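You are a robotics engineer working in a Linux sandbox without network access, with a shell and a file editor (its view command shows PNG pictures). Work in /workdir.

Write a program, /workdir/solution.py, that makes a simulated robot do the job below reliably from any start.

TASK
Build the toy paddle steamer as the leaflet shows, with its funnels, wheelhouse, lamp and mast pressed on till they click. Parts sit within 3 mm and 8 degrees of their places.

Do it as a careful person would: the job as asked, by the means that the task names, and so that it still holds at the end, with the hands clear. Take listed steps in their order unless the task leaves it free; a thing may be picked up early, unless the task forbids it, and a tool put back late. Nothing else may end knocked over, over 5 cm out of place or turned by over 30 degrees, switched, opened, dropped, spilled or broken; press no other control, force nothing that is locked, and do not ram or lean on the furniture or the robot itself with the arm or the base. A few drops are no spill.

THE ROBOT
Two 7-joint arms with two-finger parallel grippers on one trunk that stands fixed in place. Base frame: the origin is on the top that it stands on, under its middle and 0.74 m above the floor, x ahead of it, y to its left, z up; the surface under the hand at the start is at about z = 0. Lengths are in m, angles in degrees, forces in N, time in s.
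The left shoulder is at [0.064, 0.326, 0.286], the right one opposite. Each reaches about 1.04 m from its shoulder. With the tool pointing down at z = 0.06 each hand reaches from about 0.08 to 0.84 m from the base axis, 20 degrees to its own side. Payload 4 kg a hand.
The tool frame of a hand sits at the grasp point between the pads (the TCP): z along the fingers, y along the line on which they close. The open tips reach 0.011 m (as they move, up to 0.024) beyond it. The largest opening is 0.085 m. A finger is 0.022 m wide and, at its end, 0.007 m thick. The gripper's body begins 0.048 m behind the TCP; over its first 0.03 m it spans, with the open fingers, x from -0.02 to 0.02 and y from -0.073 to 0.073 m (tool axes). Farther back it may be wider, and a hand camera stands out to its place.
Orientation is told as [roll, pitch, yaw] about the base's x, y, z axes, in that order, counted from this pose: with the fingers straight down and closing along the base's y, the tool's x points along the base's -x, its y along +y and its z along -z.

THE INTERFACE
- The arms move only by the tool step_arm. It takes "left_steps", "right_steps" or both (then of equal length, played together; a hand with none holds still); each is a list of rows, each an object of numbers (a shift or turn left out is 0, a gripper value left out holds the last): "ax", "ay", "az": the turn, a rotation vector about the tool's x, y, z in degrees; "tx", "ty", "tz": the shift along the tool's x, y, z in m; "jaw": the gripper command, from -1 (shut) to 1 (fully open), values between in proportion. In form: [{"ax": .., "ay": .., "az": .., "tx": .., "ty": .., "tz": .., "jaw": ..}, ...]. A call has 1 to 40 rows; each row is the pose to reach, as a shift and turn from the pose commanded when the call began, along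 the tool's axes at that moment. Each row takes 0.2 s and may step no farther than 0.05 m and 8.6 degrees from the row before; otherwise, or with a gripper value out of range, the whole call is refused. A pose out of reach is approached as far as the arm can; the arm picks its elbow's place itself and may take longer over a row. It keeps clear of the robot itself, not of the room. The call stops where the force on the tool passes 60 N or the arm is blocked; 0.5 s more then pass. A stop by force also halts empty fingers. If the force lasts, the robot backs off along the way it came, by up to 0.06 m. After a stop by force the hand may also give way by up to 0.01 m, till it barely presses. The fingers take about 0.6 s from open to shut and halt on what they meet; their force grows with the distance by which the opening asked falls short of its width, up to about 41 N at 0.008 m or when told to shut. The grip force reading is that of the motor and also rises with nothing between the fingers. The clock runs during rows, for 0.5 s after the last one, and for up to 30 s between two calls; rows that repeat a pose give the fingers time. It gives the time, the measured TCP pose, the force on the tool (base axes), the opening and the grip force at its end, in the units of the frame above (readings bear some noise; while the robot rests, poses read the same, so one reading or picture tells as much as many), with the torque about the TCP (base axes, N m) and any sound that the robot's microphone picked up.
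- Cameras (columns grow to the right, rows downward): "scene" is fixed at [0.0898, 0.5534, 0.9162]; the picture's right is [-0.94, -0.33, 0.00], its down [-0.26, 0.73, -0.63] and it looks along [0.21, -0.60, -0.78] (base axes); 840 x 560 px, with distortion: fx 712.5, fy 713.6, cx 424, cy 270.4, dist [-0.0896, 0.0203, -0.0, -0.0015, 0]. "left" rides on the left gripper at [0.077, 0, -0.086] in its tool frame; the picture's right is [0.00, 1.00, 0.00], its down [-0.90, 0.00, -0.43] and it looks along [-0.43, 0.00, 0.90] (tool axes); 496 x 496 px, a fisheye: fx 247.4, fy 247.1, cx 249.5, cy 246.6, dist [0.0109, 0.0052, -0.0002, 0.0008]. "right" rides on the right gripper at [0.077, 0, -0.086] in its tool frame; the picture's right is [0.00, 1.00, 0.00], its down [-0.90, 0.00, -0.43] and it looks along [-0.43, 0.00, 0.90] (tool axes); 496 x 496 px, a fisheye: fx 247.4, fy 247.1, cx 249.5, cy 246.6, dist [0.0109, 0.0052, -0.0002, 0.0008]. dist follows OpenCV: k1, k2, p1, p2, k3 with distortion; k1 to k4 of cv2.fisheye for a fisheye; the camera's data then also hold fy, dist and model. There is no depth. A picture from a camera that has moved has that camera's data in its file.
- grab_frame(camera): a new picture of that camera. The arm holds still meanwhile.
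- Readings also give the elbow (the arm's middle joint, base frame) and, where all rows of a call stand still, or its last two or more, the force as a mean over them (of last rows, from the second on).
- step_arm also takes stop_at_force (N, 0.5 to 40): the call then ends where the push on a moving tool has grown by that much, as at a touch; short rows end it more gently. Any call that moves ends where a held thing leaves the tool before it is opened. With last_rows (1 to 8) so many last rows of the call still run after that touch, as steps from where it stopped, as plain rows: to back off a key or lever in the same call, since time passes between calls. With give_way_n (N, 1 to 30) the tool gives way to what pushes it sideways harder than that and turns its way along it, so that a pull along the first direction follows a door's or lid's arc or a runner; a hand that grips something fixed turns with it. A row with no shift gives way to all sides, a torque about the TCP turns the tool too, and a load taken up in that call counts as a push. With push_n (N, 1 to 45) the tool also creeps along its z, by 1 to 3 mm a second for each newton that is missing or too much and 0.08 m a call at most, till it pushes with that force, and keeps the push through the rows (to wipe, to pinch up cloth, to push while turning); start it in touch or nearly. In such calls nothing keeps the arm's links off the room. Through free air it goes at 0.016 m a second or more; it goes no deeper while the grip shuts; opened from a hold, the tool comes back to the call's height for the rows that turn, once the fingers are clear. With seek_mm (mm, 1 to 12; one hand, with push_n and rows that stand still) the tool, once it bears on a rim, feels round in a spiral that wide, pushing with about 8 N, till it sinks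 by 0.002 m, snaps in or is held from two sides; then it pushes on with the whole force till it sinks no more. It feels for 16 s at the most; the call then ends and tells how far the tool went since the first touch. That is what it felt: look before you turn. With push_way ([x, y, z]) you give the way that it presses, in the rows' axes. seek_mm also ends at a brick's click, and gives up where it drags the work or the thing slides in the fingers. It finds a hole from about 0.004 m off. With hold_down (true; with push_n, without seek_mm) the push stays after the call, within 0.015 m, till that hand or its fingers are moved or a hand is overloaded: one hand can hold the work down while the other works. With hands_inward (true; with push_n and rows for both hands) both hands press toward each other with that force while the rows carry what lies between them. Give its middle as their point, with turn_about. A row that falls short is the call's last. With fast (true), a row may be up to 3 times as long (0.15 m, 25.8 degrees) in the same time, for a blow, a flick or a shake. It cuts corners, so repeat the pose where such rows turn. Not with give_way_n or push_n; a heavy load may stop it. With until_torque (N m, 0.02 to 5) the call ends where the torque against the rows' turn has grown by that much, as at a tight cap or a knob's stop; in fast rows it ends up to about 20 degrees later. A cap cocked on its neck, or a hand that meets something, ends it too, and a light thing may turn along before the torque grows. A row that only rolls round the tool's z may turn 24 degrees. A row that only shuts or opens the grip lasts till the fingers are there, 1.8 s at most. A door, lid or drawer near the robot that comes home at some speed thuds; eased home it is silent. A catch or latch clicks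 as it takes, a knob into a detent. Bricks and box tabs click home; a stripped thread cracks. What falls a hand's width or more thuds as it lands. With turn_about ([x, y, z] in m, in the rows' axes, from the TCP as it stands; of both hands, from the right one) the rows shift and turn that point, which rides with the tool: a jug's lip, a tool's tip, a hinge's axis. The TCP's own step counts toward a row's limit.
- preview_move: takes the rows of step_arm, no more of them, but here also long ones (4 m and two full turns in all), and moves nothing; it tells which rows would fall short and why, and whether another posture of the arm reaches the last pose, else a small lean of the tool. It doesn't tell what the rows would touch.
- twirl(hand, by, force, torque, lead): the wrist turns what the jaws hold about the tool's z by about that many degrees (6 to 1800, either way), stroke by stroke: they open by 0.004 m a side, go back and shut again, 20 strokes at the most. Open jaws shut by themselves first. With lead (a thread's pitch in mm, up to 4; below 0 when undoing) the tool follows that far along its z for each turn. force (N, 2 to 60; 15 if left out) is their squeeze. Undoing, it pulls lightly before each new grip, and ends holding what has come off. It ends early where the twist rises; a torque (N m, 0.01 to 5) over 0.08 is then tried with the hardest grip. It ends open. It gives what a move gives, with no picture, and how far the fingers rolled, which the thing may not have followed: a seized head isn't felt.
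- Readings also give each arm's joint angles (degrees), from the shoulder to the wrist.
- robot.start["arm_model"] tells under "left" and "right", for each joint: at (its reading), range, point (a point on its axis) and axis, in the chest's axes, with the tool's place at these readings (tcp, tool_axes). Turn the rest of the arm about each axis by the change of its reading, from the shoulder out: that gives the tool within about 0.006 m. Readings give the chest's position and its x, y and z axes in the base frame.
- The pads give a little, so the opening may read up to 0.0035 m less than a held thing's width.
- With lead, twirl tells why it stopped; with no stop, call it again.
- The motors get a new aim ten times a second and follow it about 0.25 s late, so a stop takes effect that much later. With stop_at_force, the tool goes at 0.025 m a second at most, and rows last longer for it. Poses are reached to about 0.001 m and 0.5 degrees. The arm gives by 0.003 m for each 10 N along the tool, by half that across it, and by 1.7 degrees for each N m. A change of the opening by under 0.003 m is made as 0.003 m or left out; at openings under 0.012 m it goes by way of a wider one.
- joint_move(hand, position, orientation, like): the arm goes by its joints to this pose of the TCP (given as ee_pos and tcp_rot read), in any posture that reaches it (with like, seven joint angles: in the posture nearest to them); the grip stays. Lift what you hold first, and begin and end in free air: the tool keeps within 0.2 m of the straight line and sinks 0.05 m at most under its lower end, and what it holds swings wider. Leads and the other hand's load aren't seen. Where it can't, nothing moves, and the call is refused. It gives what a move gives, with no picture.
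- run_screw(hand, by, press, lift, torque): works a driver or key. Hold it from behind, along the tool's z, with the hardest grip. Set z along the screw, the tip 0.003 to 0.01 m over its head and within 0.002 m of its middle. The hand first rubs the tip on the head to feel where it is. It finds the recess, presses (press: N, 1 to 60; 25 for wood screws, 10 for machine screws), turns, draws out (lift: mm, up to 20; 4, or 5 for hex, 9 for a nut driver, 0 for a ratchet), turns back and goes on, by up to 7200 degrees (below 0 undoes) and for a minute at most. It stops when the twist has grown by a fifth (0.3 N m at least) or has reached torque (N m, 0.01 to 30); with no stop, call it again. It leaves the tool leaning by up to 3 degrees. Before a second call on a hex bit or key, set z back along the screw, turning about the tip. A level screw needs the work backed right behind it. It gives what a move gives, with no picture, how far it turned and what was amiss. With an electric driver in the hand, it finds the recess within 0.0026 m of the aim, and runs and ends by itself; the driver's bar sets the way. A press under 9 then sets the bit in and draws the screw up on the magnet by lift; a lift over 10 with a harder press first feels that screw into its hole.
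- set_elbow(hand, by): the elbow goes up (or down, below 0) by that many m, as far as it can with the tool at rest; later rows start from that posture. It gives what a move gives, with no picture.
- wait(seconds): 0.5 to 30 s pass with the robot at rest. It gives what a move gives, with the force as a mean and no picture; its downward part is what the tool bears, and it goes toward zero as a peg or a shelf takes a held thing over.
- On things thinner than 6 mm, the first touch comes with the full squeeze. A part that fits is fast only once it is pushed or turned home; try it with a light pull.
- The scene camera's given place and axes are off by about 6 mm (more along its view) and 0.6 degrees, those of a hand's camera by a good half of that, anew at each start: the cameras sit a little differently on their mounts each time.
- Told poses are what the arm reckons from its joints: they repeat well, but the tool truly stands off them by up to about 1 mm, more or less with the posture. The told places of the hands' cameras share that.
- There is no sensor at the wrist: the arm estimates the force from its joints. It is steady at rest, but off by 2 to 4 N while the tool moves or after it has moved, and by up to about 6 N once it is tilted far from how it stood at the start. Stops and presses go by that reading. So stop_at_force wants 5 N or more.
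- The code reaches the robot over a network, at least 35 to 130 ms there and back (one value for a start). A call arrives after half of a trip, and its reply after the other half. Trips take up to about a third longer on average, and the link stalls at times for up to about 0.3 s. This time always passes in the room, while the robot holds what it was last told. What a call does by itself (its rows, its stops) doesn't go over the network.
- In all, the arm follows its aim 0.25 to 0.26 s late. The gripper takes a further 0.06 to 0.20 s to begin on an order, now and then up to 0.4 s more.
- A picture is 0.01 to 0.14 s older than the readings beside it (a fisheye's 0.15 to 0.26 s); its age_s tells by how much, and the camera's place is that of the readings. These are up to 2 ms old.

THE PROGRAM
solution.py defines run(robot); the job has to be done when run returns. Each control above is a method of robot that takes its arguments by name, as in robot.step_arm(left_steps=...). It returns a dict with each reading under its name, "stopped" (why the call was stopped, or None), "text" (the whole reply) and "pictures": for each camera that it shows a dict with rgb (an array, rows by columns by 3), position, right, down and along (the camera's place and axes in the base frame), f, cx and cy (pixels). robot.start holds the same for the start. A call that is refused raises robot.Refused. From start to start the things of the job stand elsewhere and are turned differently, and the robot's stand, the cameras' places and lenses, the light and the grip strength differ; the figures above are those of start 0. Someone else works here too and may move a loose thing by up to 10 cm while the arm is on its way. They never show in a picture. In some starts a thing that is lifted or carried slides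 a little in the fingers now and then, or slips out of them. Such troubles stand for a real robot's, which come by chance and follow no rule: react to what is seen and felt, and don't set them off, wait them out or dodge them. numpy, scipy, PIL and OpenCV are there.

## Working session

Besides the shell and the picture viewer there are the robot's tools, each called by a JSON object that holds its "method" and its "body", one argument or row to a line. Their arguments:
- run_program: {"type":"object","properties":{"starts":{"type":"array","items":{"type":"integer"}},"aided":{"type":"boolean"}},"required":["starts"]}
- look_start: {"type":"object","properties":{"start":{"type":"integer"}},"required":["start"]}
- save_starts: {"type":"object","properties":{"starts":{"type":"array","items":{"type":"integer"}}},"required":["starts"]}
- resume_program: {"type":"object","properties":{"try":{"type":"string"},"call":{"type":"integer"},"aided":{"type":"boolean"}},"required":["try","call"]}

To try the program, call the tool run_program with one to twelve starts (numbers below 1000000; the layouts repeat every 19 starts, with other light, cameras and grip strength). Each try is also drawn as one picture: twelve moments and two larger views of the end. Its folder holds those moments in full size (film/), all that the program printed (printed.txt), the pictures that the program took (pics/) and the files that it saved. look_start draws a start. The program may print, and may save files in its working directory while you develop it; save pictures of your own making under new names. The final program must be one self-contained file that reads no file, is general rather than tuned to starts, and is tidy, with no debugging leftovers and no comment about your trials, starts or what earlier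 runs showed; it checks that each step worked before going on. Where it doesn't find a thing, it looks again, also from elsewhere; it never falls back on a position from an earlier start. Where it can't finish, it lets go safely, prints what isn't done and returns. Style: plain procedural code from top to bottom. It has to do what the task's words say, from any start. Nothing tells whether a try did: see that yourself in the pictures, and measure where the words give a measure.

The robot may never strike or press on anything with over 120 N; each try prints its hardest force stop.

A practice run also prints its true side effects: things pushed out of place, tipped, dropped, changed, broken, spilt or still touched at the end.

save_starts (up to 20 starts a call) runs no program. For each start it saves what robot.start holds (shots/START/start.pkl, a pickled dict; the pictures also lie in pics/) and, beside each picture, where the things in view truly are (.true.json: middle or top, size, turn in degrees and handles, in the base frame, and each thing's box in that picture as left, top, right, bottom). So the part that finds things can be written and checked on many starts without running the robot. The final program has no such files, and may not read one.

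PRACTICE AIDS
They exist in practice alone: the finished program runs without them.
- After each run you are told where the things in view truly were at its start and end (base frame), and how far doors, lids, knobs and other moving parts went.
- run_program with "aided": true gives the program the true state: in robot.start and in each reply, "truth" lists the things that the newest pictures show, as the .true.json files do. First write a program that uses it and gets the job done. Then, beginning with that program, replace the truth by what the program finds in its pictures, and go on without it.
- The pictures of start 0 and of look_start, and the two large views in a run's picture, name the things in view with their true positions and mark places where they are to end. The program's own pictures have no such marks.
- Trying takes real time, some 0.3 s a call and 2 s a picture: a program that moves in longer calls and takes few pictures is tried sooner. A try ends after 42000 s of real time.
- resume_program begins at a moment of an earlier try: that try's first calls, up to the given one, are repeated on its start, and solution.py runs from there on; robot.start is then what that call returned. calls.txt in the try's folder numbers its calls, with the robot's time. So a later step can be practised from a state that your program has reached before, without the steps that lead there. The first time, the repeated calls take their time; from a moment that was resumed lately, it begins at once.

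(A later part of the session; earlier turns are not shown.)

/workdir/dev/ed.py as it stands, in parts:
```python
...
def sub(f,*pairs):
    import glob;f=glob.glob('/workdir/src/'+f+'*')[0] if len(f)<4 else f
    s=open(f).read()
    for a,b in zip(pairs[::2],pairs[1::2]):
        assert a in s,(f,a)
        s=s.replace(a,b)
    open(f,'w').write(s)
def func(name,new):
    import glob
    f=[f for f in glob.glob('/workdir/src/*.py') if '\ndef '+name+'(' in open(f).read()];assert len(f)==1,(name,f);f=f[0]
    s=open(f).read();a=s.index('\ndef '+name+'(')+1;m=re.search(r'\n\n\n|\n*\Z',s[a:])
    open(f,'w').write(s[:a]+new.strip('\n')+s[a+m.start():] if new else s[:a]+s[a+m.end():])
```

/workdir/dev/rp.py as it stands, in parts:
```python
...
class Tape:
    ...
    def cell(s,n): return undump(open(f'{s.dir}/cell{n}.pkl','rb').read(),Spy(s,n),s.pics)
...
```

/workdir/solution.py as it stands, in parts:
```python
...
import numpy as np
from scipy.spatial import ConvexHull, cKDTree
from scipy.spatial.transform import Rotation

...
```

```bash
cd /workdir && cat dev/mk.py dev/wrap.py dev/rp.py dev/ed.py dev/lib.py dev/det1.py dev/plan0.py
```

```text
# mk.py [until] [run call] : dev build ; mk.py final : clean build
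import sys,glob,base64
a=sys.argv[1:];s=''.join(open(f).read() for f in sorted(glob.glob('/workdir/src/*.py'))).rstrip()+'\n'
if a!=['final']:
    s+=open('/workdir/dev/wrap.py').read()+f"UNTIL={a[0] if a else 99}\n"
    s+=f"CALL={a[2]};STATE={base64.b64encode(open(f'/workdir/runs/{a[1]}/cell{a[2]}.pkl','rb').read())!r}\n" if len(a)>1 else "CALL=0;STATE=None\n"
compile(s,'s','exec');open('/workdir/solution.py','w').write(s)


# ======== development wrapper
import time,pickle,base64,io,sys,traceback
np.set_printoptions(precision=1,suppress=True,linewidth=200)
T0=time.time()
def say(*a): print(*a,flush=True)
class Spy:
    def __init__(s,r,n=0): s.r=r;s.n=n;s.start=r.start;s.Refused=r.Refused;s.rec={}
    def __getattr__(s,name):
        def f(**k):
            try: out=getattr(s.r,name)(**k)
            except s.Refused as e:
                s.n+=1;s.rec[s.n]=(name,str(e));say('   ',s.n,name,'REFUSED',str(e)[:200]);raise
            s.n+=1;s.rec[s.n]=(name,dict(out,pictures={c:{a:b for a,b in p.items() if a!='rgb'} for c,p in out.get('pictures',{}).items()}))
            if name=='grab_frame': return out
            h=k.get('hand') or ('left' if 'left_steps' in k else 'right');rows=k.get(h+'_steps',[])
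            if name=='preview_move': say('   ',s.n,out['text'][:200]);return out
            P=tool_pose(out,h);fr=[x.name for x in traceback.extract_stack()[:-1] if x.name not in('move','<lambda>','w')][-1]
            extra={a:str(b)[:110] for a,b in out.items() if not a.startswith(('left_','right_','left joints','right joints','chest','text','clock','pictures','truth','stopped in')) and b is not None}
            say('   ',s.n,f"{out['clock']:.0f}s/{time.time()-T0:.0f}",h[0],fr,len(rows),P[:3,3]*1e3,'F',np.round(out[h+'_wrist_force']),f"w{out[h+'_gripper_width']*1e3:.1f}",f"el{length(posture(h,P)[1]-out[h+'_elbow'])*1e3:.0f}",*([extra] if extra else []))
            return out
        return f
class Pk(pickle.Pickler):
    def persistent_id(s,o):
        if isinstance(o,Spy): return 'robot'
        if isinstance(o,dict) and 'rgb' in o and 'told' in o: return {k:v for k,v in o.items() if k not in('rgb','maps')}
def dump(o,f):
    with open(f,'wb') as g: Pk(g).dump(o)
def undump(data,robot,pics=None):
    class U(pickle.Unpickler):
        def persistent_load(s,p):
            if p=='robot': return robot
            im=cv2.imread(pics[p['call']]) if pics and p['call'] in pics else None
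            return dict(p,maps={},rgb=cv2.GaussianBlur(im[...,::-1].astype(np.float32),(0,0),0.6) if im is not None else None)
    cell=U(io.BytesIO(data)).load()
    for t in cell['things']:
        if 'views' in t: t['views']=[v for v in t['views'] if v['rgb'] is not None]
    return cell
def after(name,g,before=None):
    if name not in globals(): return
    f=globals()[name]
    def w(*a,**k):
        st=before(*a,**k) if before else time.process_time();out=f(*a,**k);g(st,out,*a,**k);return out
    globals()[name]=w
def rel(a,b): d=inverse(a)@b;return f"{d[:3,3]*1e3} {np.degrees(rotation_between(np.eye(4),d))}"
after('look',lambda st,out,cell,h:out.update(call=cell['robot'].n))
after('plan_move',lambda st,p,cell,t,*a,**k:say('  plan',t['kind'],p and (round(float(p['cost']),2),p['hand'],p['play'],round(angle(p['pick'][:3,2],-Z)),round(angle(p['place'][:3,2],-Z))),f'{time.process_time()-st:.1f}s'))
after('look_closely',lambda st,ok,cell,t,*a,**k:say('  close',cell['robot'].n,ok,round(t['score'],2),centre_of(t)*1e3,'moved',rel(st,nearest_twin(t['kind'],t['pose'],st))),lambda cell,t,*a,**k:t['pose'])
def _fit(st,out,cell,views,fr,*a,**k):
    if len(fr)>1 and cell.get('boat') and fr[0]['things'][0] is cell['boat'][0]:
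        t=fr[-1]['things'][0];n=len(cell['boat']);s=''
        if n<len(STEPS) and t['kind']==STEPS[n][0]: s='off '+rel(nearest_twin(t['kind'],place_of(cell,n),t['pose']),t['pose'])
        say('  fit',[v['call'] for v in views],'hull',rel(st[0],fr[0]['things'][0]['pose']),t['kind'],rel(fr[-1]['frame'],t['pose']@inverse(st[1])@fr[-1]['frame']),[round(float(presence(cell,[v],t)),2) for v in views],s)
after('fit',_fit,lambda cell,views,fr,*a,**k:(fr[0]['things'][0]['pose'],fr[-1]['things'][0]['pose']))
def _step(cell,step,*a,**k):
    say('STEP',step,STEPS[step][0],'call',cell['robot'].n)
    if not OFFLINE: dump(cell,f"cell{cell['robot'].n}.pkl");pickle.dump(cell['robot'].rec,open('rec.pkl','wb'))
    if step>=UNTIL: raise SystemExit
after('do_step',lambda *a,**k:None,_step)
_run,_survey=run,survey
def survey(cell):
    if not STATE: return _survey(cell)
    cell.update(undump(base64.b64decode(STATE),cell['robot'],PICS),reading=cell['reading'],aims=cell['aims'])
    exec(PATCH)
    return True
def run(robot):
    spy=Spy(robot,CALL)
    if not OFFLINE: pickle.dump({k:v for k,v in robot.start.items() if k!='pictures'},open('start.pkl','wb'))
    try: _run(spy)
    except SystemExit: pass
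    finally:
        if not OFFLINE: pickle.dump(spy.rec,open('rec.pkl','wb'))
PATCH='';OFFLINE=False;PICS=None
exec(open('/workdir/dev/lib.py').read());exec(open('/workdir/dev/wrap.py').read());OFFLINE=True;UNTIL=99;time.sleep=lambda s:0
class Refused(Exception): pass
class Tape:
    Refused=Refused
    def __init__(s,run,n=0):
        s.dir=glob.glob(f'/workdir/runs/{run}')[0];s.rec=pickle.load(open(s.dir+'/rec.pkl','rb'));s.n=n;s.start=s.reading(n)
        s.pics=dict(zip(sorted(k for k in s.rec if s.rec[k][0]=='grab_frame')[::-1],sorted(glob.glob(s.dir+'/pics/*.png'),key=lambda f:int(f.split('/')[-1].split('_')[0]))[::-1]))
    def reading(s,n):
        for k in range(n,0,-1):
            if k in s.rec and not isinstance(s.rec[k][1],str) and 'clock' in s.rec[k][1] and 'left_ee_pos' in s.rec[k][1]: return s.rec[k][1]
        return pickle.load(open(s.dir+'/start.pkl','rb'))
    def reply(s,n):
        out=s.rec[n][1]
        if isinstance(out,str): raise Refused(out)
        return dict(out,pictures={c:dict(p,rgb=cv2.imread(s.pics[n])[...,::-1]) for c,p in out['pictures'].items()})
    def view(s,n):
        (h,p),=s.reply(n)['pictures'].items();return dict(view_of(p,h,s.reading(n)),call=n)
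    def cell(s,n): return undump(open(f'{s.dir}/cell{n}.pkl','rb').read(),Spy(s,n),s.pics)
    def __getattr__(s,name):
        def f(**k):
            s.n+=1
            if s.n not in s.rec or s.rec[s.n][0]!=name or s.n>STOP: print('tape ends',s.n,name);raise SystemExit
            return s.reply(s.n)
        return f
STOP=9999
def replay(run,n,stop):
    global STOP;STOP=stop;T=Tape(run,n);cell=T.cell(n)
    try:
        while 1:
            if not do_step(cell,len(cell['boat'])): break
    except SystemExit: pass
    return T,cell
def pic(cell,v,t,half=None,n=400,things=None,c=None):
    cam=v.get('camera',camera_of(cell,v))
    return zoom(v,cam,centre_of(t) if c is None else c,half or shape_of(t['kind'])['radius']*1.3,n,v.get('call',''),[edge_points(v,cam,q,cell['things']+[t]) for q in ([t] if things is None else things)])
def raw(v): return np.clip(v['rgb']*1.15,0,255).astype('uint8')
import re
def sub(f,*pairs):
    import glob;f=glob.glob('/workdir/src/'+f+'*')[0] if len(f)<4 else f
    s=open(f).read()
    for a,b in zip(pairs[::2],pairs[1::2]):
        assert a in s,(f,a)
        s=s.replace(a,b)
    open(f,'w').write(s)
def func(name,new):
    import glob
    f=[f for f in glob.glob('/workdir/src/*.py') if '\ndef '+name+'(' in open(f).read()];assert len(f)==1,(name,f);f=f[0]
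    s=open(f).read();a=s.index('\ndef '+name+'(')+1;m=re.search(r'\n\n\n|\n*\Z',s[a:])
    open(f,'w').write(s[:a]+new.strip('\n')+s[a+m.start():] if new else s[:a]+s[a+m.end():])
import time,glob,sys,pickle,json
sys.path.insert(0,'/workdir/dev')
for f in sorted(glob.glob('/workdir/src/*.py')): exec(compile(open(f).read(),f,'exec'))
from show import sheet
np.set_printoptions(precision=2,suppress=True,linewidth=190)
NAMES={'paddle wheel axle':'axle','main deck':'main deck','boat saloon':'saloon','upper deck':'upper deck','funnel top':'funnel top','wheelhouse roof':'roof','lifeboat':'lifeboat','lifebuoy ring':'ring','cargo barrel':'barrel','boat flag':'flag','boat funnel':'funnel','boat wheelhouse':'wheelhouse','boat lamp':'lamp','boat mast':'mast'}
def truth(s):
    seen={}
    for c in ('scene','left','right'):
        for t in json.load(open(f'/workdir/shots/{s}/pics/000_{c}.true.json'))['things']:
            if t['name'] in NAMES: seen[(t['name'],tuple(t['centre']))]=t
    out=[]
    for t in seen.values():
        k=NAMES[t['name']]
        if k=='ring': k='orange ring' if t['centre'][1]>0 else 'white ring'
        out.append(dict(t,kind=k))
    return out
def survey_views(s):
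    return [view_of(p,p['cam'],p['reading']) for p in pickle.load(open(f'/workdir/data/survey{s}.pkl','rb'))]
def zoom(view,camera,t,half,n=300,label='',pts=None,gain=1.25):
    o=camera[:3,3];a=unit(t-o);r=np.cross(a,Z)
    r=unit(r) if length(r)>.15 else unit(camera[:3,0]-a*(a@camera[:3,0]));d=np.cross(a,r)
    u,v=np.meshgrid(np.linspace(-half,half,n),np.linspace(-half,half,n))
    im=np.clip(sample(view['rgb'],project(view,camera,t+u[...,None]*r+v[...,None]*d),cv2.INTER_CUBIC)*gain,0,255).astype(np.uint8)
    for P,col in zip(pts or [],[(0,255,255),(255,0,255),(0,255,0),(255,255,0)]*9):
        q=P-o;D=length(t-o)
        for x,y in zip((q@r/(q@a)*D/half+1)*(n-1)/2,(q@d/(q@a)*D/half+1)*(n-1)/2):
            if 0<=x<n-1 and 0<=y<n-1: im[int(x*0+y+.5),int(x+.5)]=col;im[int(y+.5),int(x+.5)-1]=col
    cv2.putText(im,str(label),(3,12),0,0.42,(0,0,0),3);cv2.putText(im,str(label),(3,12),0,0.42,(255,255,255),1)
    return im
def edge_points(view,camera,thing,things):
    sh=shape_of(thing['kind']);ch=facing_edges(sh,apply(inverse(thing['pose']),camera[:3,3]))
    P=apply(thing['pose'],sh['points'][ch]);return P[in_sight(view,camera,P,things)]
exec(open('/workdir/dev/lib.py').read())
ORDER=['hull','main deck','saloon','upper deck','axle','funnel','funnel','lifeboat','orange ring','wheelhouse','white ring','roof','lamp','flag','barrel','funnel top','funnel top','mast']
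def true_err(t,T):
    k=t['kind'];c=apply(t['pose'],shape_of(k)['middle']);Q=[q for q in T if q['kind']==k or ('ring' in k and 'ring' in q['kind'])]
    if not Q: return 0,0,0
    q=min(Q,key=lambda q:length(c-q['centre']));tilt=angle(t['pose'][:3,2],Z);qt=q['tilt'];dy=0
    if k in REVERSIBLE: tilt=min(tilt,180-tilt);qt=min(qt,180-qt)
    if k=='axle': tilt=abs(90-angle(t['pose'][:3,1],Z))
    if qt==90 and k not in('barrel','lamp'): dy=wrap(heading(t['pose'][:3,2])-q['yaw']+(90 if k=='funnel' else 0))
    elif k not in ROUND and qt<45: dy=wrap(heading(t['pose'][:3,0])-q['yaw'],180 if k in TWO_ENDED else 360)
    return length(c-q['centre'])*1e3,tilt-qt,dy
_tp=try_pose
def try_pose(cell,*a):
    t=_tp(cell,*a);cell['log'].append(t);return t
def start_cell(V):
    cell=dict(things=[dict(kind='arm base',pose=shift(shoulder_of(h)*[1,1,0]),halo=8*MM) for h in HANDS]+[dict(kind='trunk',pose=np.eye(4),halo=8*MM)],board=None,greys={},mounts={h:np.eye(4) for h in HANDS},slack=4,log=[])
    balance_colours(cell,V[2:])
    b=cell['board']=find_board(cell,V)
    b['half']=np.array(BOARD[:2])*MM
    cell['things'].append(search(cell,V[6:],'hull'))
    cell['slack']=.45
    fit(cell,V,[resting_freedom(cell,t,5) for t in cell['things'][3:]],(16,12,8,5,3,2),True)
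    for k in ORDER[1:3]: cell['things'].append(search(cell,V[6:],k))
    fit(cell,V,[resting_freedom(cell,t,5) for t in cell['things'][3:]],(5,3,2,2),True)
    b=cell['board']=find_board(cell,V);b['half']=np.array(BOARD[:2])*MM
    for v in V: v['maps']={}
    cell['things'].append(find_leaflet(cell,V))
    for t in cell['things'][3:6]: t['score']=resemblance(cell,t['views'],t)
    return cell
if __name__=='__main__':
  for s in map(int,sys.argv[1:]):
    t0=time.time();V=survey_views(s);T=truth(s);cell=start_cell(V);b=cell['board'];L=cell['things'][-1]
    T+=[dict(kind='hull',centre=b['pose'][:3,3]+[b['half'][0]-.15,-.0065,.059],tilt=0,yaw=-90),dict(kind='mast',centre=b['pose'][:3,3]+[b['half'][0]-.05,-.26,.05],tilt=0,yaw=0)]
    print('START',s,b['pose'][:2,3]*1e3,b['half']*1e3,round(heading(b['pose'][:3,0]),1),'leaf',(inverse(b['pose'])@L['pose'])[:2,3]*1e3,round(L['matched']/L['shown'],2),round(time.time()-t0,1));ims=[];line=''
    for i,k in enumerate(ORDER):
        if i>2: cell['log']=[];t=search(cell,V[:8]+V[9:11],k)
        else: t=cell['things'][i+3]
        if 'pose' not in t: print('  none',k);continue
        if i>2: cell['things'].append(t)
        e=true_err(t,T);wrong=max([q['score'] for q in cell['log'] if q['kind']==k and true_err(q,T)[0]>20]+[0])
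        line+=f"{k[:4]} {t['score']*100:.0f}/{wrong*100:.0f} "
        if e[0]>2.5 or abs(e[1])>5 or abs(e[2])>6: print('  BAD',k,np.round(e,1),round(t['score'],2))
        v=t['views'][0];ims.append(zoom(v,camera_of(cell,v),apply(t['pose'],shape_of(k)['middle']),shape_of(k)['radius']*1.2,200,k,[edge_points(v,camera_of(cell,v),t,cell['things'])]))
    ims+=[zoom(v,camera_of(cell,v),apply(L['pose'],np.array([.04,.2*SIDE[v['hand']],.06])),.2,200,'',[edge_points(v,camera_of(cell,v),L,cell['things'])]) for v in V[:2]];print(' ',line,round(time.time()-t0));sheet(ims,10,f'pics/det{s}.png')
    pickle.dump(dict(cell,log=[],things=[{k:v for k,v in t.items() if k!='views'} for t in cell['things']]),open(f'data/cell{s}.pkl','wb'))
exec(open('/workdir/dev/lib.py').read())
for s in map(int,sys.argv[1:]):
    cell=pickle.load(open(f'data/cell{s}.pkl','rb'));cell.update(reading=pickle.load(open(f'shots/{s}/start.pkl','rb')),failures=[]);cell['boat']=[the(cell,'hull')];line=f'{s}: ';t0=time.time()
    for step in range(1,18):
        k=STEPS[step][0];t=min([t for t in cell['things'] if t['kind']==k and 'built' not in t],key=lambda t:gap(t['pose'],place_of(cell,step))[0])
        t1=time.time();p=plan_move(cell,t,goals_of(cell,step))
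        if p and len(sys.argv)==2:
            tip=lambda P:apply(P,hand_points(p['width'],1.0))[:,2].min()*1e3
            print(k,round(p['cost'],2),p['hand'],p['play'],'tilts',round(angle(p['pick'][:3,2],-Z)),round(angle(p['place'][:3,2],-Z)),'camup',np.round([p['pick'][2,0],p['place'][2,0]],1),'tip',round(tip(p['pick'])-cloud_of([t])[:,2].min()*1e3,1),round(tip(p['place'])-place_of(cell,step)[2,3]*1e3,1),apply(inverse(t['pose'])@p['pick'],tip_reach(p['width'])*Z)*1e3,posture(p['hand'],p['pick'])[0][3:].round(),posture(p['hand'],p['place'])[0][3:].round(),round(time.time()-t1,1))
        line+=f"{k[:4]} "+(f"{p['hand'][0]}{p['cost']:.1f} " if p else 'NONE ')
        t['pose']=place_of(cell,step);t['built']=True;cell['boat'].append(t)
    print(line,round(time.time()-t0))
```

```bash
cd /workdir && grep -v -E " (look|park|raise_elbow) " runs/012_start0/printed.txt | cut -c1-230 | head -170
```

```text
STEP 8 funnel top call 162
  plan funnel top (1.7, 'right', 0.006, 8, 7) 5.7s
    164 360s/324 r travel 20 [ 384.1 -247.5   66. ] F [ 1. -1.  1.] w37.9 el88
  close 166 True 0.51 [ 383.9 -248.1   15. ] moved [ 0.9 -1.1 -0. ] [ 0. -0.  0.]
  plan funnel top (1.25, 'right', 0.006, 7, 7) 2.3s
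    167 365s/332 r take 2 [ 385.1 -247.4   56.2] F [ 1. -0.  1.] w37.9 el90
    168 366s/333 r take 4 [ 384.8 -247.9   36.5] F [ 1. -1.  1.] w37.9 el87
    169 367s/336 r set_fingers 1 [ 385.  -247.5   37.4] F [2. 0. 2.] w25.6 el87
    170 368s/338 r rise 3 [ 385.5 -247.2   62.6] F [0. 2. 0.] w25.6 el87
    172 376s/349 r travel 12 [356.1 -26.1 174.5] F [1. 0. 2.] w25.6 el65
    175 381s/359 l look_across 17 [280.5 128.1 189.9] F [ 1.  1. -3.] w85.3 el45
  fit [174, 177] hull [ 0.   0.6 -0. ] [ 0.  -0.  -0.2] funnel top [-1.2  0.3  1.7] [ 0.3 -0.2 -0.6] [0.45, 0.92] off [-1.8  0.4 15.6] [0.2 0.2 0. ]
    178 384s/366 r fit_part 7 [357.7 -25.9 164.1] F [1. 0. 1.] w25.6 el65
    179 386s/370 r fit_part 3 [357.8 -25.9 159.1] F [0. 0. 3.] w25.6 el65
    180 387s/374 r set_fingers 1 [357.8 -26.  157.9] F [1. 1. 1.] w30.8 el66
    181 388s/376 r rise 4 [357.4 -26.4 208.4] F [ 1.  1. -0.] w30.8 el59
  fit [183, 185] hull [-0.1 -0.1  0. ] [-0.  -0.   0.1] funnel top [ 0.4 -0.  -0.3] [ 0.1 -0.4 -0.3] [1.12, 0.72] off [ 0.2 -0.2 -0.3] [ 0.1 -0.4  0. ]
STEP 9 wheelhouse call 185
  plan wheelhouse (3.51, 'right', 0.006, 52, 38) 0.3s
    187 401s/390 r travel 15 [425.1 235.1  82.8] F [-1. -0. -2.] w45.6 el175
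  close 189 True 1.17 [436.3 237.3  24. ] moved [ 0.  -0.1 -1.2] [0.1 0.  0. ]
  plan wheelhouse (3.01, 'right', 0.006, 52, 38) 0.1s
    190 404s/396 r take 2 [426.2 235.7  74.1] F [ 0. -1. -2.] w45.6 el177
    191 406s/399 r take 8 [426.9 235.5  35.8] F [ 0.  1. -1.] w45.6 el188
    192 407s/402 r set_fingers 1 [426.8 235.4  35.7] F [-0.  1. -1.] w34.0 el188
    193 409s/405 r rise 3 [427.  235.1  60.8] F [ 0.  1. -1.] w34.0 el182
    195 416s/418 r travel 21 [356.1 -72.9 139.1] F [-2. -0. -1.] w34.0 el203
    198 422s/429 l look_across 16 [453.4  82.5 157.7] F [-1.  0. -1.] w85.3 el110
  fit [197, 200] hull [ 0.3  0.2 -0. ] [ 0.   0.  -0.2] wheelhouse [ 0.4 -0.1 -1.9] [ 0.3 -0.1 -0.1] [1.1, 1.11] off [ 0.8  0.4 15.7] [-0.1  0.2  0.2]
    201 426s/441 r fit_part 8 [356.8 -71.7 127.4] F [-2. -1. -1.] w34.0 el203
    202 427s/447 r fit_part 3 [356.6 -72.2 125. ] F [-2. -0.  4.] w34.0 el204
    203 429s/456 r fit_part 6 [356.7 -72.6 123.3] F [-6. -4. 30.] w34.0 el207 {'heard': 'snap'}
    204 431s/464 r set_fingers 1 [356.3 -72.2 124. ] F [-1.  0. -1.] w39.2 el206
    205 432s/465 r rise 4 [356.6 -72.2 162.8] F [-2.  2. -2.] w39.2 el199
  fit [207, 209] hull [ 0.2  0.  -0. ] [0.  0.  0.1] wheelhouse [-0.1  0.6  0.3] [0.1 0.1 0.6] [1.3, 1.08] off [-0.4  0.   0.3] [0.1 0.1 0. ]
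STEP 10 roof call 209
  plan roof (2.63, 'left', 0.006, 30, 30) 6.3s
    211 446s/488 l travel 14 [222.1 288.1  63. ] F [-0.  0.  1.] w51.9 el188
  close 213 True 1.08 [218.3 289.3  13.5] moved [-1.4  0.6 -0. ] [ 0. -0. -0.]
  plan roof (2.16, 'left', 0.006, 30, 30) 2.8s
    214 451s/498 l take 2 [221.  288.7  52.8] F [0. 0. 1.] w51.9 el187
    215 453s/499 l take 4 [221.  288.3  36.3] F [-1.  0.  2.] w51.9 el183
    216 454s/502 l set_fingers 1 [221.  288.3  36.4] F [-1.  0.  2.] w39.6 el183
    217 455s/504 l rise 3 [220.6 288.4  61.2] F [-1.  0. -1.] w39.6 el185
    220 465s/521 l travel 18 [357.  -64.5 173.3] F [0. 2. 2.] w39.6 el83
    223 469s/531 r look_across 14 [ 531.1 -211.5  222.5] F [-0.  1.  1.] w85.3 el118
  fit [222, 225] hull [-0.6 -0.3  0. ] [0.  0.  0.2] roof [-0.2  0.3  1.4] [ 0.1  0.3 -0.4] [0.93, 0.76] off [-0.7  0.3 25.8] [ 0.  -0.3  0. ]
    226 473s/538 l fit_part 6 [356.9 -63.9 162.2] F [-0.  2.  2.] w39.6 el81
    227 474s/543 l fit_part 5 [355.9 -64.7 147.7] F [-0.  0.  5.] w39.6 el84
    228 475s/546 l set_fingers 1 [355.9 -64.6 147.5] F [-0.  1.  3.] w44.0 el84
    229 477s/548 l rise 4 [355.9 -64.8 197.7] F [-2.  2.  0.] w44.0 el77
  fit [231, 233] hull [ 0.3 -0.  -0. ] [0. 0. 0.] roof [ 0.8 -0.1 -0.7] [ 0.2 -0.4  0.2] [0.84, 0.76] off [-0.2  0.1 -0.7] [ 0.2 -0.4  0. ]
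STEP 11 lifeboat call 233
  plan lifeboat (1.76, 'left', 0.006, 0, 0) 1.6s
    235 485s/559 l travel 10 [ 269.7 -143.7   67. ] F [-0.  2.  0.] w62.0 el89
  close 237 True 1.26 [ 269.3 -144.2   15.5] moved [ 0.3  0.2 -0. ] [-0.  -0.   0.2]
  plan lifeboat (1.26, 'left', 0.006, 0, 0) 0.3s
    238 488s/565 l take 2 [ 269.3 -144.    56.5] F [-1.  1. -1.] w62.0 el89
    239 490s/566 l take 5 [ 269.  -144.    33.2] F [-2.  1. -0.] w62.0 el89
    240 491s/569 l set_fingers 1 [ 269.  -144.    33.5] F [-2.  0.  1.] w50.0 el89
    241 492s/572 l rise 3 [ 269.  -143.3   59.1] F [-1.  1. -2.] w50.0 el91
    243 496s/579 l travel 12 [357.   50.2 134.7] F [ 0.  0. -0.] w50.0 el106
    246 500s/585 r look_across 8 [500.4 -47.9 153.4] F [-0. -1. -2.] w85.3 el71
  fit [245, 248] hull [ 0.2  0.3 -0. ] [ 0.  -0.  -0.1] lifeboat [-0.5  0.1  1.7] [0.4 1.7 0. ] [1.22, 0.71] off [ 0.5  0.2 15.5] [-0.3  1.7  0.2]
    249 504s/593 l fit_part 6 [356.9  48.9 123.5] F [-1.  2.  1.] w50.0 el110
    250 505s/597 l fit_part 3 [356.8  48.5 118.9] F [-1.  1.  1.] w50.0 el111
    251 506s/600 l set_fingers 1 [356.8  48.5 118.9] F [-1.  1. -0.] w54.5 el111
    252 507s/602 l rise 4 [356.7  48.  168.6] F [-1.  1. -2.] w54.5 el109
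  fit [254, 256] hull [-0.   0.1 -0. ] [-0.  0.  0.] lifeboat [-0.6 -0.3 -0.6] [-0.1  0.4  0.4] [1.14, 0.99] off [-0.6 -0.1 -0.6] [-0.1  0.4  0.5]
STEP 12 lamp call 256
  plan lamp (4.29, 'right', 0.006, 15, 75) 6.2s
    258 525s/628 r travel 22 [482.6 141.5  70.2] F [-0.  1.  2.] w27.6 el76
  close 260 True 0.74 [491.  134.8  17. ] moved [ 0.  -2.4 -0.1] [1.2 0.  0. ]
  plan lamp (3.8, 'right', 0.006, 15, 75) 3.5s
    261 532s/639 r take 2 [481.4 138.4  59.3] F [-1. -0.  1.] w27.6 el77
    262 533s/641 r take 5 [482.1 137.8  37.1] F [-1. -2.  1.] w27.6 el76
    263 534s/644 r set_fingers 1 [482.  138.7  37.4] F [-0. -2.  2.] w16.0 el75
    264 535s/647 r rise 3 [482. 139.  63.] F [-2.  1.  1.] w16.0 el75
    265 540s/656 r travel 18 [362.2 -81.8 165.1] F [ 0.  1. -2.] w16.0 el355
    268 546s/667 l look_across 20 [343.8  65.3 251.7] F [ 1.  2. -3.] w85.3 el106
  fit [267, 270] hull [ 0.9 -1.2  0. ] [-0.  0.  0.] lamp [-0.5  0.1 -1.2] [ 0.1 -1.5 -0.6] [0.4, 0.72] off [ 0.5  1.2 18.1] [0.5 1.2 0. ]
    271 549s/675 r fit_part 8 [361.2 -81.4 152.5] F [ 2.  0. -2.] w16.0 el349
    272 551s/681 r fit_part 3 [360.9 -81.7 149. ] F [ 2. -1.  4.] w16.0 el350
    273 552s/688 r fit_part 6 [360.7 -82.5 146.4] F [ 2. -5. 29.] w16.0 el353 {'heard': 'snap'}
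    274 555s/696 r set_fingers 1 [360.8 -82.  147. ] F [ 1.  0. -2.] w20.9 el353
    275 556s/697 r rise 4 [360.6 -81.  183. ] F [ 0.  1. -3.] w20.9 el349
  fit [277, 279] hull [ 0.   0.1 -0. ] [ 0.  -0.  -0.2] lamp [-0.3  0.3  0.3] [ 0.2 -0.6 -0.3] [0.59, 0.59] off [0.2 0.3 0.3] [ 0.2 -0.6  0. ]
STEP 13 orange ring call 279
  plan orange ring (2.41, 'left', 0.006, 8, 8) 11.6s
    281 574s/728 l travel 10 [278.7 101.9  62.3] F [-0.  1.  1.] w39.6 el101
  close 283 True 1.06 [284.2 102.6  13.5] moved [-0.5  0.4  0. ] [0. 0. 0.]
  plan orange ring (2.04, 'left', 0.006, 8, 8) 10.1s
    284 587s/749 l take 3 [277.7 103.1  53. ] F [ 0. -1.  1.] w39.6 el98
    285 588s/751 l take 4 [278.8 102.7  35.2] F [-1. -0. -1.] w39.6 el96
    286 590s/756 l set_fingers 1 [278.6 102.9  36.1] F [-1. -0. -1.] w26.5 el97
    287 591s/759 l rise 3 [278.3 102.8  61.2] F [-1. -0. -3.] w26.5 el97
    289 600s/775 l travel 18 [357.2  92.2 116.9] F [-0.  0.  1.] w26.5 el85
    292 606s/786 r look_across 20 [209.5   2.9 156.9] F [ 0. -1. -0.] w85.3 el154
  fit [291, 294] hull [ 0.5  0.7 -0. ] [-0.   0.   0.1] orange ring [ 1.  -0.2  1.4] [-0.3 -2.8 -0.5] [0.77, 0.42] off [-1.   0.5 28.8] [0.9 2.8 0. ]
    295 608s/791 l line_up 1 [357.1  92.7 118.2] F [-0.  0. -2.] w26.5 el80
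  fit [297, 299] hull [-0. -0.  0.] [-0.   0.   0.2] orange ring [ 0.2  0.1 -0.1] [-0.2  0.3 -0.1] [0.69, 0.64] off [ 0.2  0.3 30.4] [-0.1 -0.1  0. ]
    300 612s/799 l line_up 1 [357.2  92.7 118.3] F [-0.  0. -2.] w26.5 el81
  fit [302, 304] hull [ 0.  -0.1  0. ] [-0.   0.   0.2] orange ring [0.1 0.1 0.3] [-0.1  0.3 -0.3] [0.66, 0.63] off [ 0.5  0.3 29.9] [-0.2 -0.4  0. ]
    305 616s/808 l line_up 2 [356.7  93.4 117.1] F [-1. -0. -1.] w26.5 el82
    306 618s/811 l fit_part 7 [356.3  92.8 105.2] F [-1.  0.  0.] w26.5 el83
    307 620s/815 l fit_part 8 [357.   93.2  87.6] F [-0.  1.  1.] w26.5 el85
    308 621s/817 l set_fingers 2 [357.   93.2  87.6] F [-0.  1.  1.] w32.3 el85
    309 623s/818 l rise 4 [356.8  92.8 136.5] F [-1.  1. -1.] w32.3 el80
  fit [311, 313] hull [ 0.4  0.1 -0. ] [-0.   0.   0.2] orange ring [0.2 1.  0.4] [0. 0. 0.] [0.05, 0.05] off [1.  0.5 0.7] [0.  0.  0.1]
STEP 14 white ring call 313
  plan white ring (2.59, 'right', 0.006, 7, 8) 9.4s
    316 644s/851 r travel 14 [ 323.5 -202.5   63. ] F [-0. -1.  1.] w39.6 el131
  close 318 True 0.74 [ 327.8 -201.    13.5] moved [-0.3 -1.5 -0. ] [-0.  0. -0.]
  plan white ring (2.15, 'right', 0.006, 8, 8) 6.8s
    319 653s/866 r take 2 [ 322.7 -203.8   52.9] F [1. 0. 0.] w39.6 el125
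    320 654s/867 r take 4 [ 322.2 -203.4   34.9] F [1. 1. 2.] w39.6 el122
    321 655s/870 r set_fingers 1 [ 322.2 -203.4   35.1] F [1. 1. 2.] w27.2 el121
    322 657s/873 r rise 3 [ 322.4 -203.1   60.7] F [2. 2. 0.] w27.2 el125
    324 664s/887 r travel 28 [357.6  92.2 113.8] F [-0. -3. -0.] w27.2 el0
    327 668s/895 l look_across 10 [358.1 258.9 153.2] F [-0.  2. -1.] w85.3 el110
  fit [326, 329] hull [-0.2 -0.2  0. ] [-0.  0.  0.] white ring [-0.5 -0.3  0.2] [-0.1  1.1 -0.3] [0.28, 0.88] off [ 4.3  3.  19.1] [ 0.6 -1.   0.1]
    330 671s/901 r line_up 4 [357.5  96.6 109.7] F [-1. -1. -0.] w27.2 el7
  fit [332, 334] hull [ 0.8  0.  -0. ] [ 0.  -0.  -0.1] white ring [ 0.7  0.2 -0.2] [ 0.  -1.7  0.2] [0.34, 0.91] off [16.6 10.1 14.6] [-0.7  1.5  0.1]
    335 676s/915 r line_up 5 [356.2 114.8  99. ] F [-0.  1. -0.] w27.2 el3
    338 679s/921 l look_across 3 [356.4 280.  139.9] F [-0.  0. -2.] w85.3 el122
  fit [337, 340] hull [-0.3 -0.4  0. ] [-0.   0.   0.3] white ring [-0.4 -0.1  2.2] [ 0.1  6.4 -0.4] [0.43, 0.62] off [113.1  67.3   5.2] [ 3.2 -5.1  0.3]
    341 682s/927 r line_up 6 [354.7 181.4  80.8] F [-2.  0.  1.] w27.2 el10
    342 685s/930 r fit_part 10 [354.1 181.8  69.1] F [-1.  0. -0.] w27.2 el9
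    343 686s/931 r fit_part 4 [353.7 181.3  65.5] F [-0.  1.  1.] w27.2 el10
    344 688s/933 r set_fingers 1 [353.9 181.5  66.4] F [-0.  0.  1.] w32.3 el10
    345 689s/934 r rise 5 [353.8 181.6  79.9] F [-0. -1.  1.] w32.3 el9
  fit [347, 349] hull [ 0.3 -1.1  0. ] [ 0.  -0.  -1.1] white ring [ 0. -0.  0.] [ 0.  0. -0.] [0.0, 0.0] off [4968.8   67.5   -9.7] [ -0.  -0. -30.]
STEP 15 barrel call 349
  plan barrel (1.85, 'right', 0.006, 8, 7) 2.5s
    351 705s/991 r travel 36 [ 372.3 -933.5   75.3] F [ 1. -1.  0.] w32.3 el46 {'heard': 'thud, thud, thud, thud'}
  plan barrel (2.98, 'right', 0.006, 7, 7) 3.4s
    352 713s/1003 r travel 22 [ 391.9 -382.8   74. ] F [-1. -1.  1.] w32.3 el69
  close 354 False 0.99 [ 384.5 -379.9   19. ] moved [0. 0. 0.] [0. 0. 0.]
  plan barrel (2.48, 'right', 0.006, 7, 7) 2.3s
    355 719s/1013 r travel 4 [ 392.1 -383.    74.6] F [-0.  0.  1.] w32.3 el73
  close 357 False 0.99 [ 384.5 -379.9   19. ] moved [0. 0. 0.] [0. 0. 0.]
Not done 15
```

```bash
cd /workdir && ls runs/012_start0 runs/012_start0/film; ls start0/pics; ls pics | head -80
```

```text
runs/012_start0:
calls.txt
cell162.pkl
cell185.pkl
cell209.pkl
cell233.pkl
cell256.pkl
cell279.pkl
cell313.pkl
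cell349.pkl
film
film.png
pics
printed.txt
rec.pkl
solution.py
start.pkl

runs/012_start0/film:
00_151s.png
01_179s.png
02_204s.png
03_240s.png
04_272s.png
05_327s.png
06_365s.png
07_429s.png
08_477s.png
09_572s.png
10_640s.png
11_720s.png
000_left.json
000_left.png
000_right.json
000_right.png
000_scene.json
000_scene.png
a.png
b.png
det0.png
det1.png
det10.png
det11.png
det12.png
det13.png
det14.png
det15.png
det16.png
det17.png
det18.png
det2.png
det3.png
det4.png
det5.png
det6.png
det7.png
det8.png
det9.png
leaf.png
m1.png
```

```bash
cd /workdir && cat > /tmp/t.py <<'E'
exec(open('/workdir/dev/rp.py').read())
T=Tape('012_start0',162)
for n in (162,233,279,313,349):
    c=T.cell(n)
    print(n,[f"{abs(t['pose'][:3,:3].T@t['pose'][:3,:3]-np.eye(3)).max():.0e}" for t in c['boat']])
E
OMP_NUM_THREADS=1 python /tmp/t.py
```

```text
162 ['1e-09', '9e-09', '8e-09', '7e-09', '5e-09', '4e-09', '2e-09', '1e-09']
233 ['8e-07', '1e-05', '9e-06', '8e-06', '7e-06', '6e-06', '5e-06', '4e-06', '3e-06', '7e-06', '7e-06']
279 ['6e-05', '1e-03', '9e-04', '8e-04', '7e-04', '6e-04', '6e-04', '5e-04', '4e-04', '7e-04', '7e-04', '7e-04', '7e-04']
313 ['5e-03', '9e-02', '8e-02', '8e-02', '7e-02', '6e-02', '6e-02', '5e-02', '4e-02', '7e-02', '7e-02', '7e-02', '7e-02', '8e-02']
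349 ['3e-01', '6e+01', '7e+01', '5e+01', '4e+01', '3e+01', '2e+01', '8e+00', '8e+00', '4e+01', '4e+01', '4e+01', '4e+01', '6e+01', '7e+01']
```

View /workdir/runs/012_start0/film/10_640s.png

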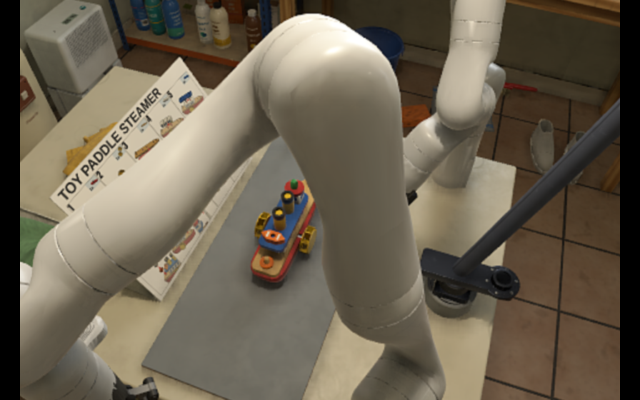

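View /workdir/start0/pics/000_scene.png

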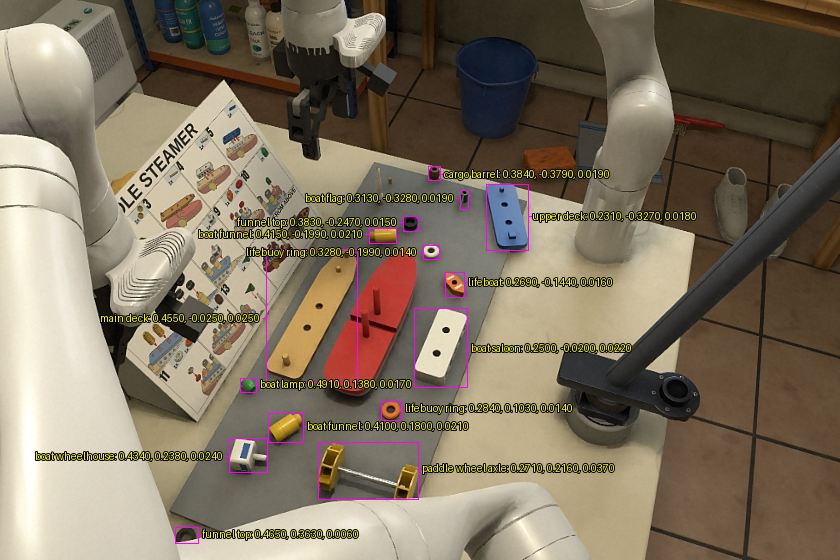

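View /workdir/pics/leaf.png

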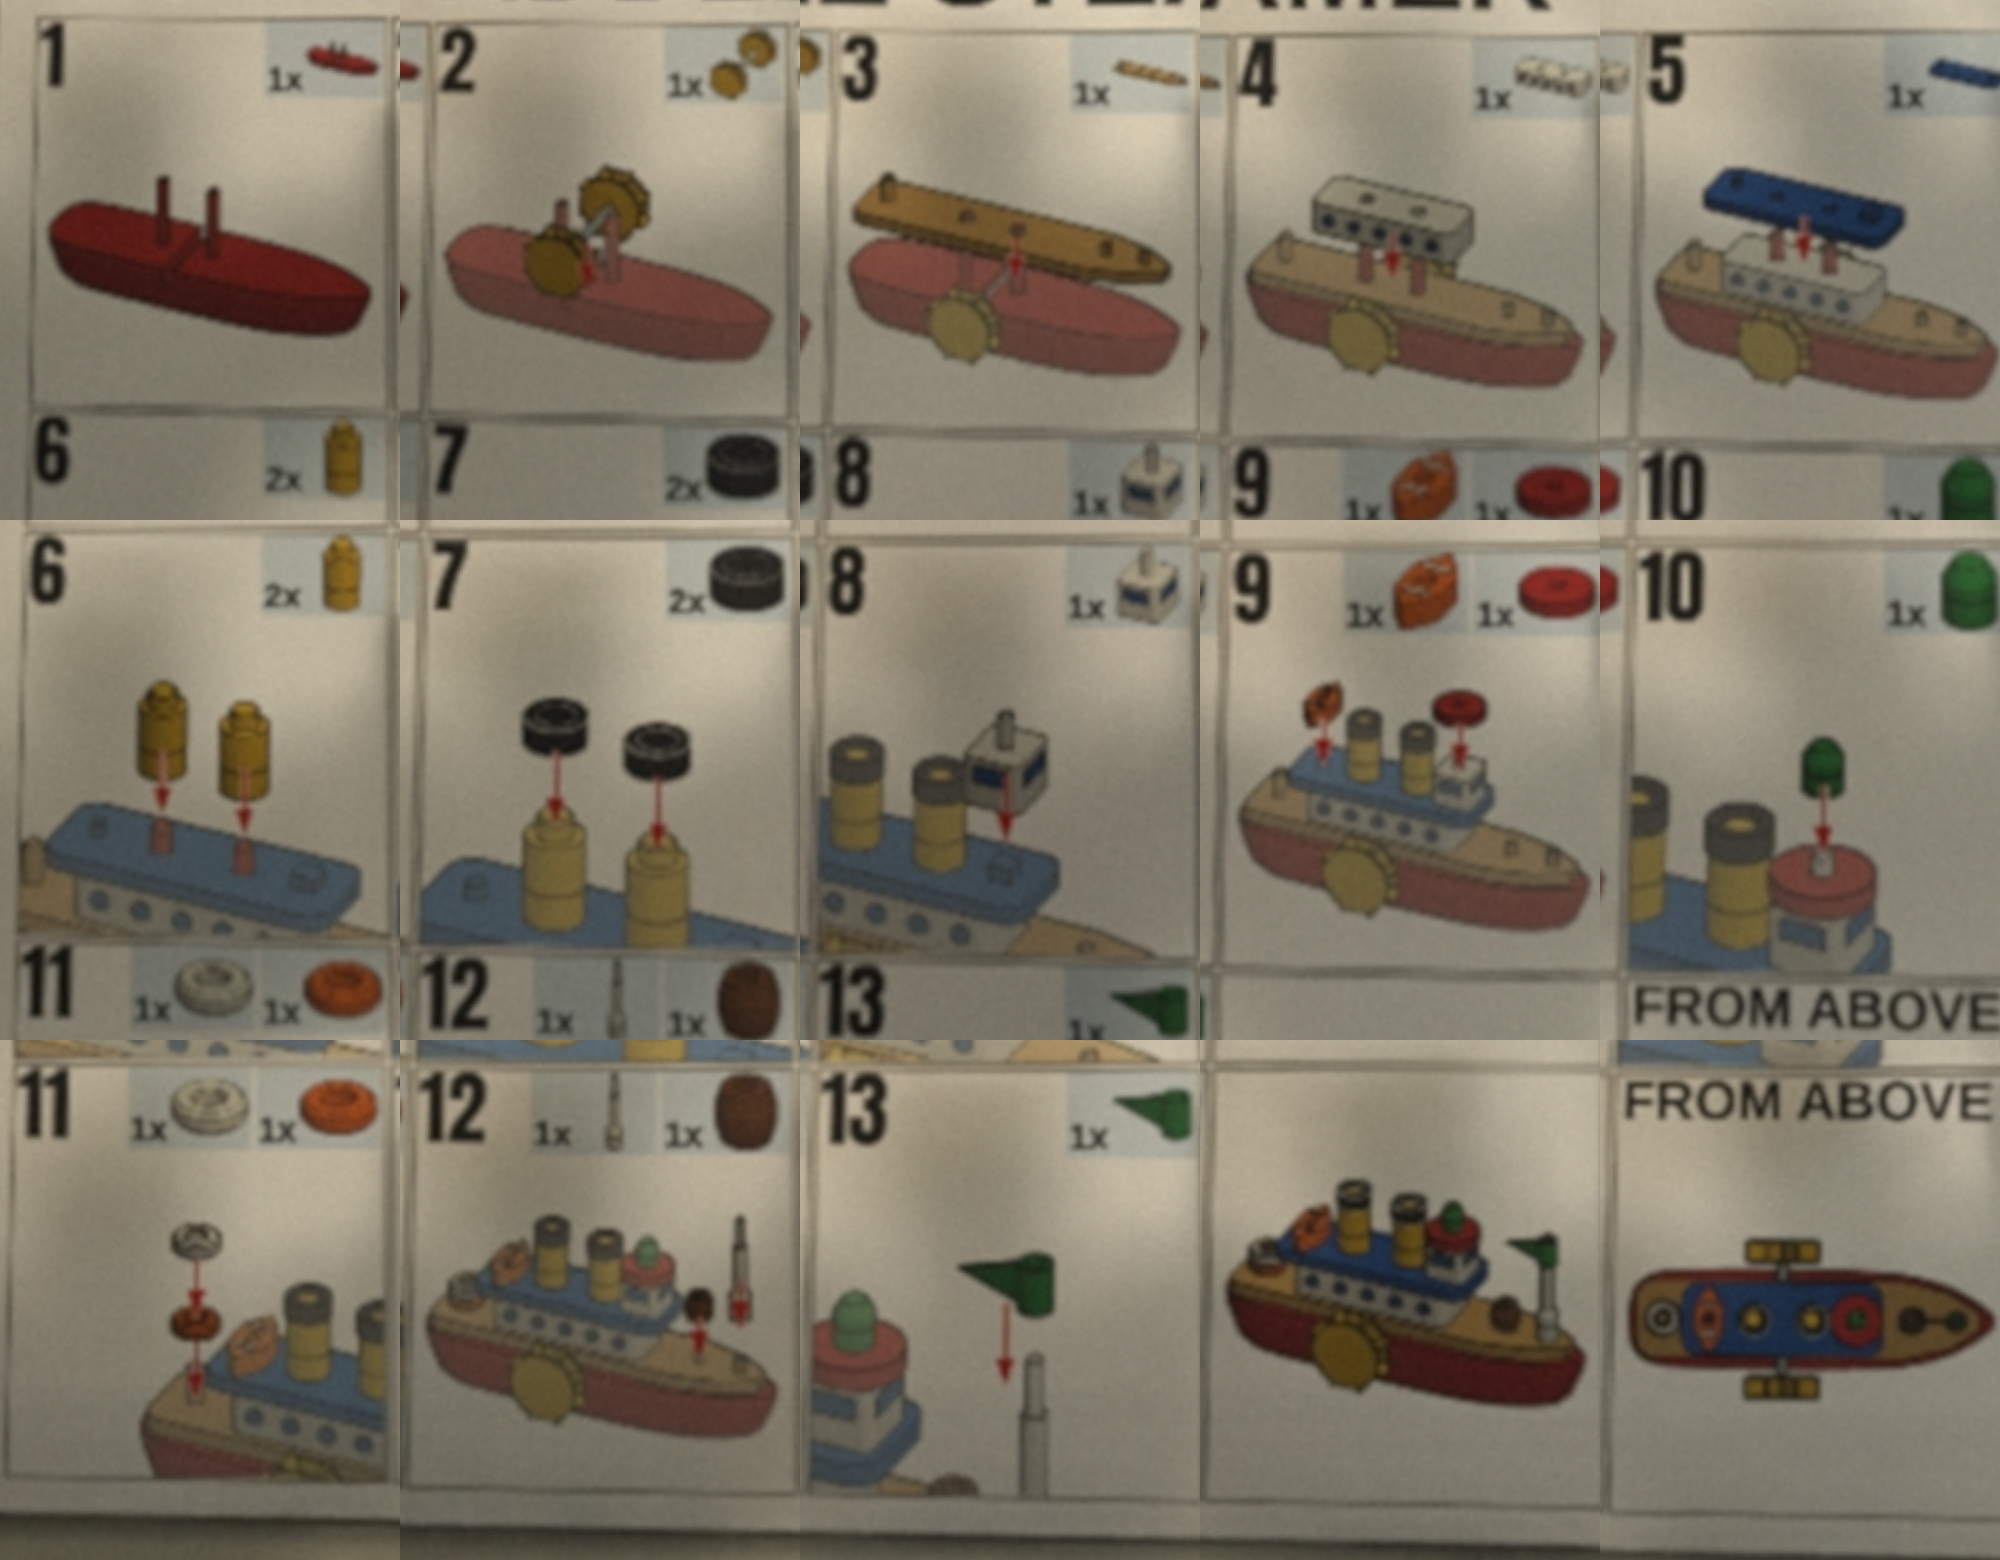

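```bash
cd /workdir && python - <<'E'
exec(open('dev/ed.py').read())
func('inverse','')
sub('10','from scipy.spatial import ConvexHull, cKDTree\n','from numpy.linalg import inv as inverse\nfrom scipy.spatial import ConvexHull\n')
E
python dev/mk.py 99 012_start0 279 && cat >> solution.py <<'E'
PATCH="""
for t in cell['things']:
    t['pose']=t['pose'].copy();t['pose'][:3,:3]=Rotation.from_matrix(t['pose'][:3,:3]).as_matrix()
"""
E
head -12 solution.py
```

```text
from functools import lru_cache
from itertools import product

import cv2
import numpy as np
from numpy.linalg import inv as inverse
from scipy.spatial import ConvexHull
from scipy.spatial.transform import Rotation

MM = 0.001
X, Y, Z = np.eye(3)
HANDS = ("left", "right")
```

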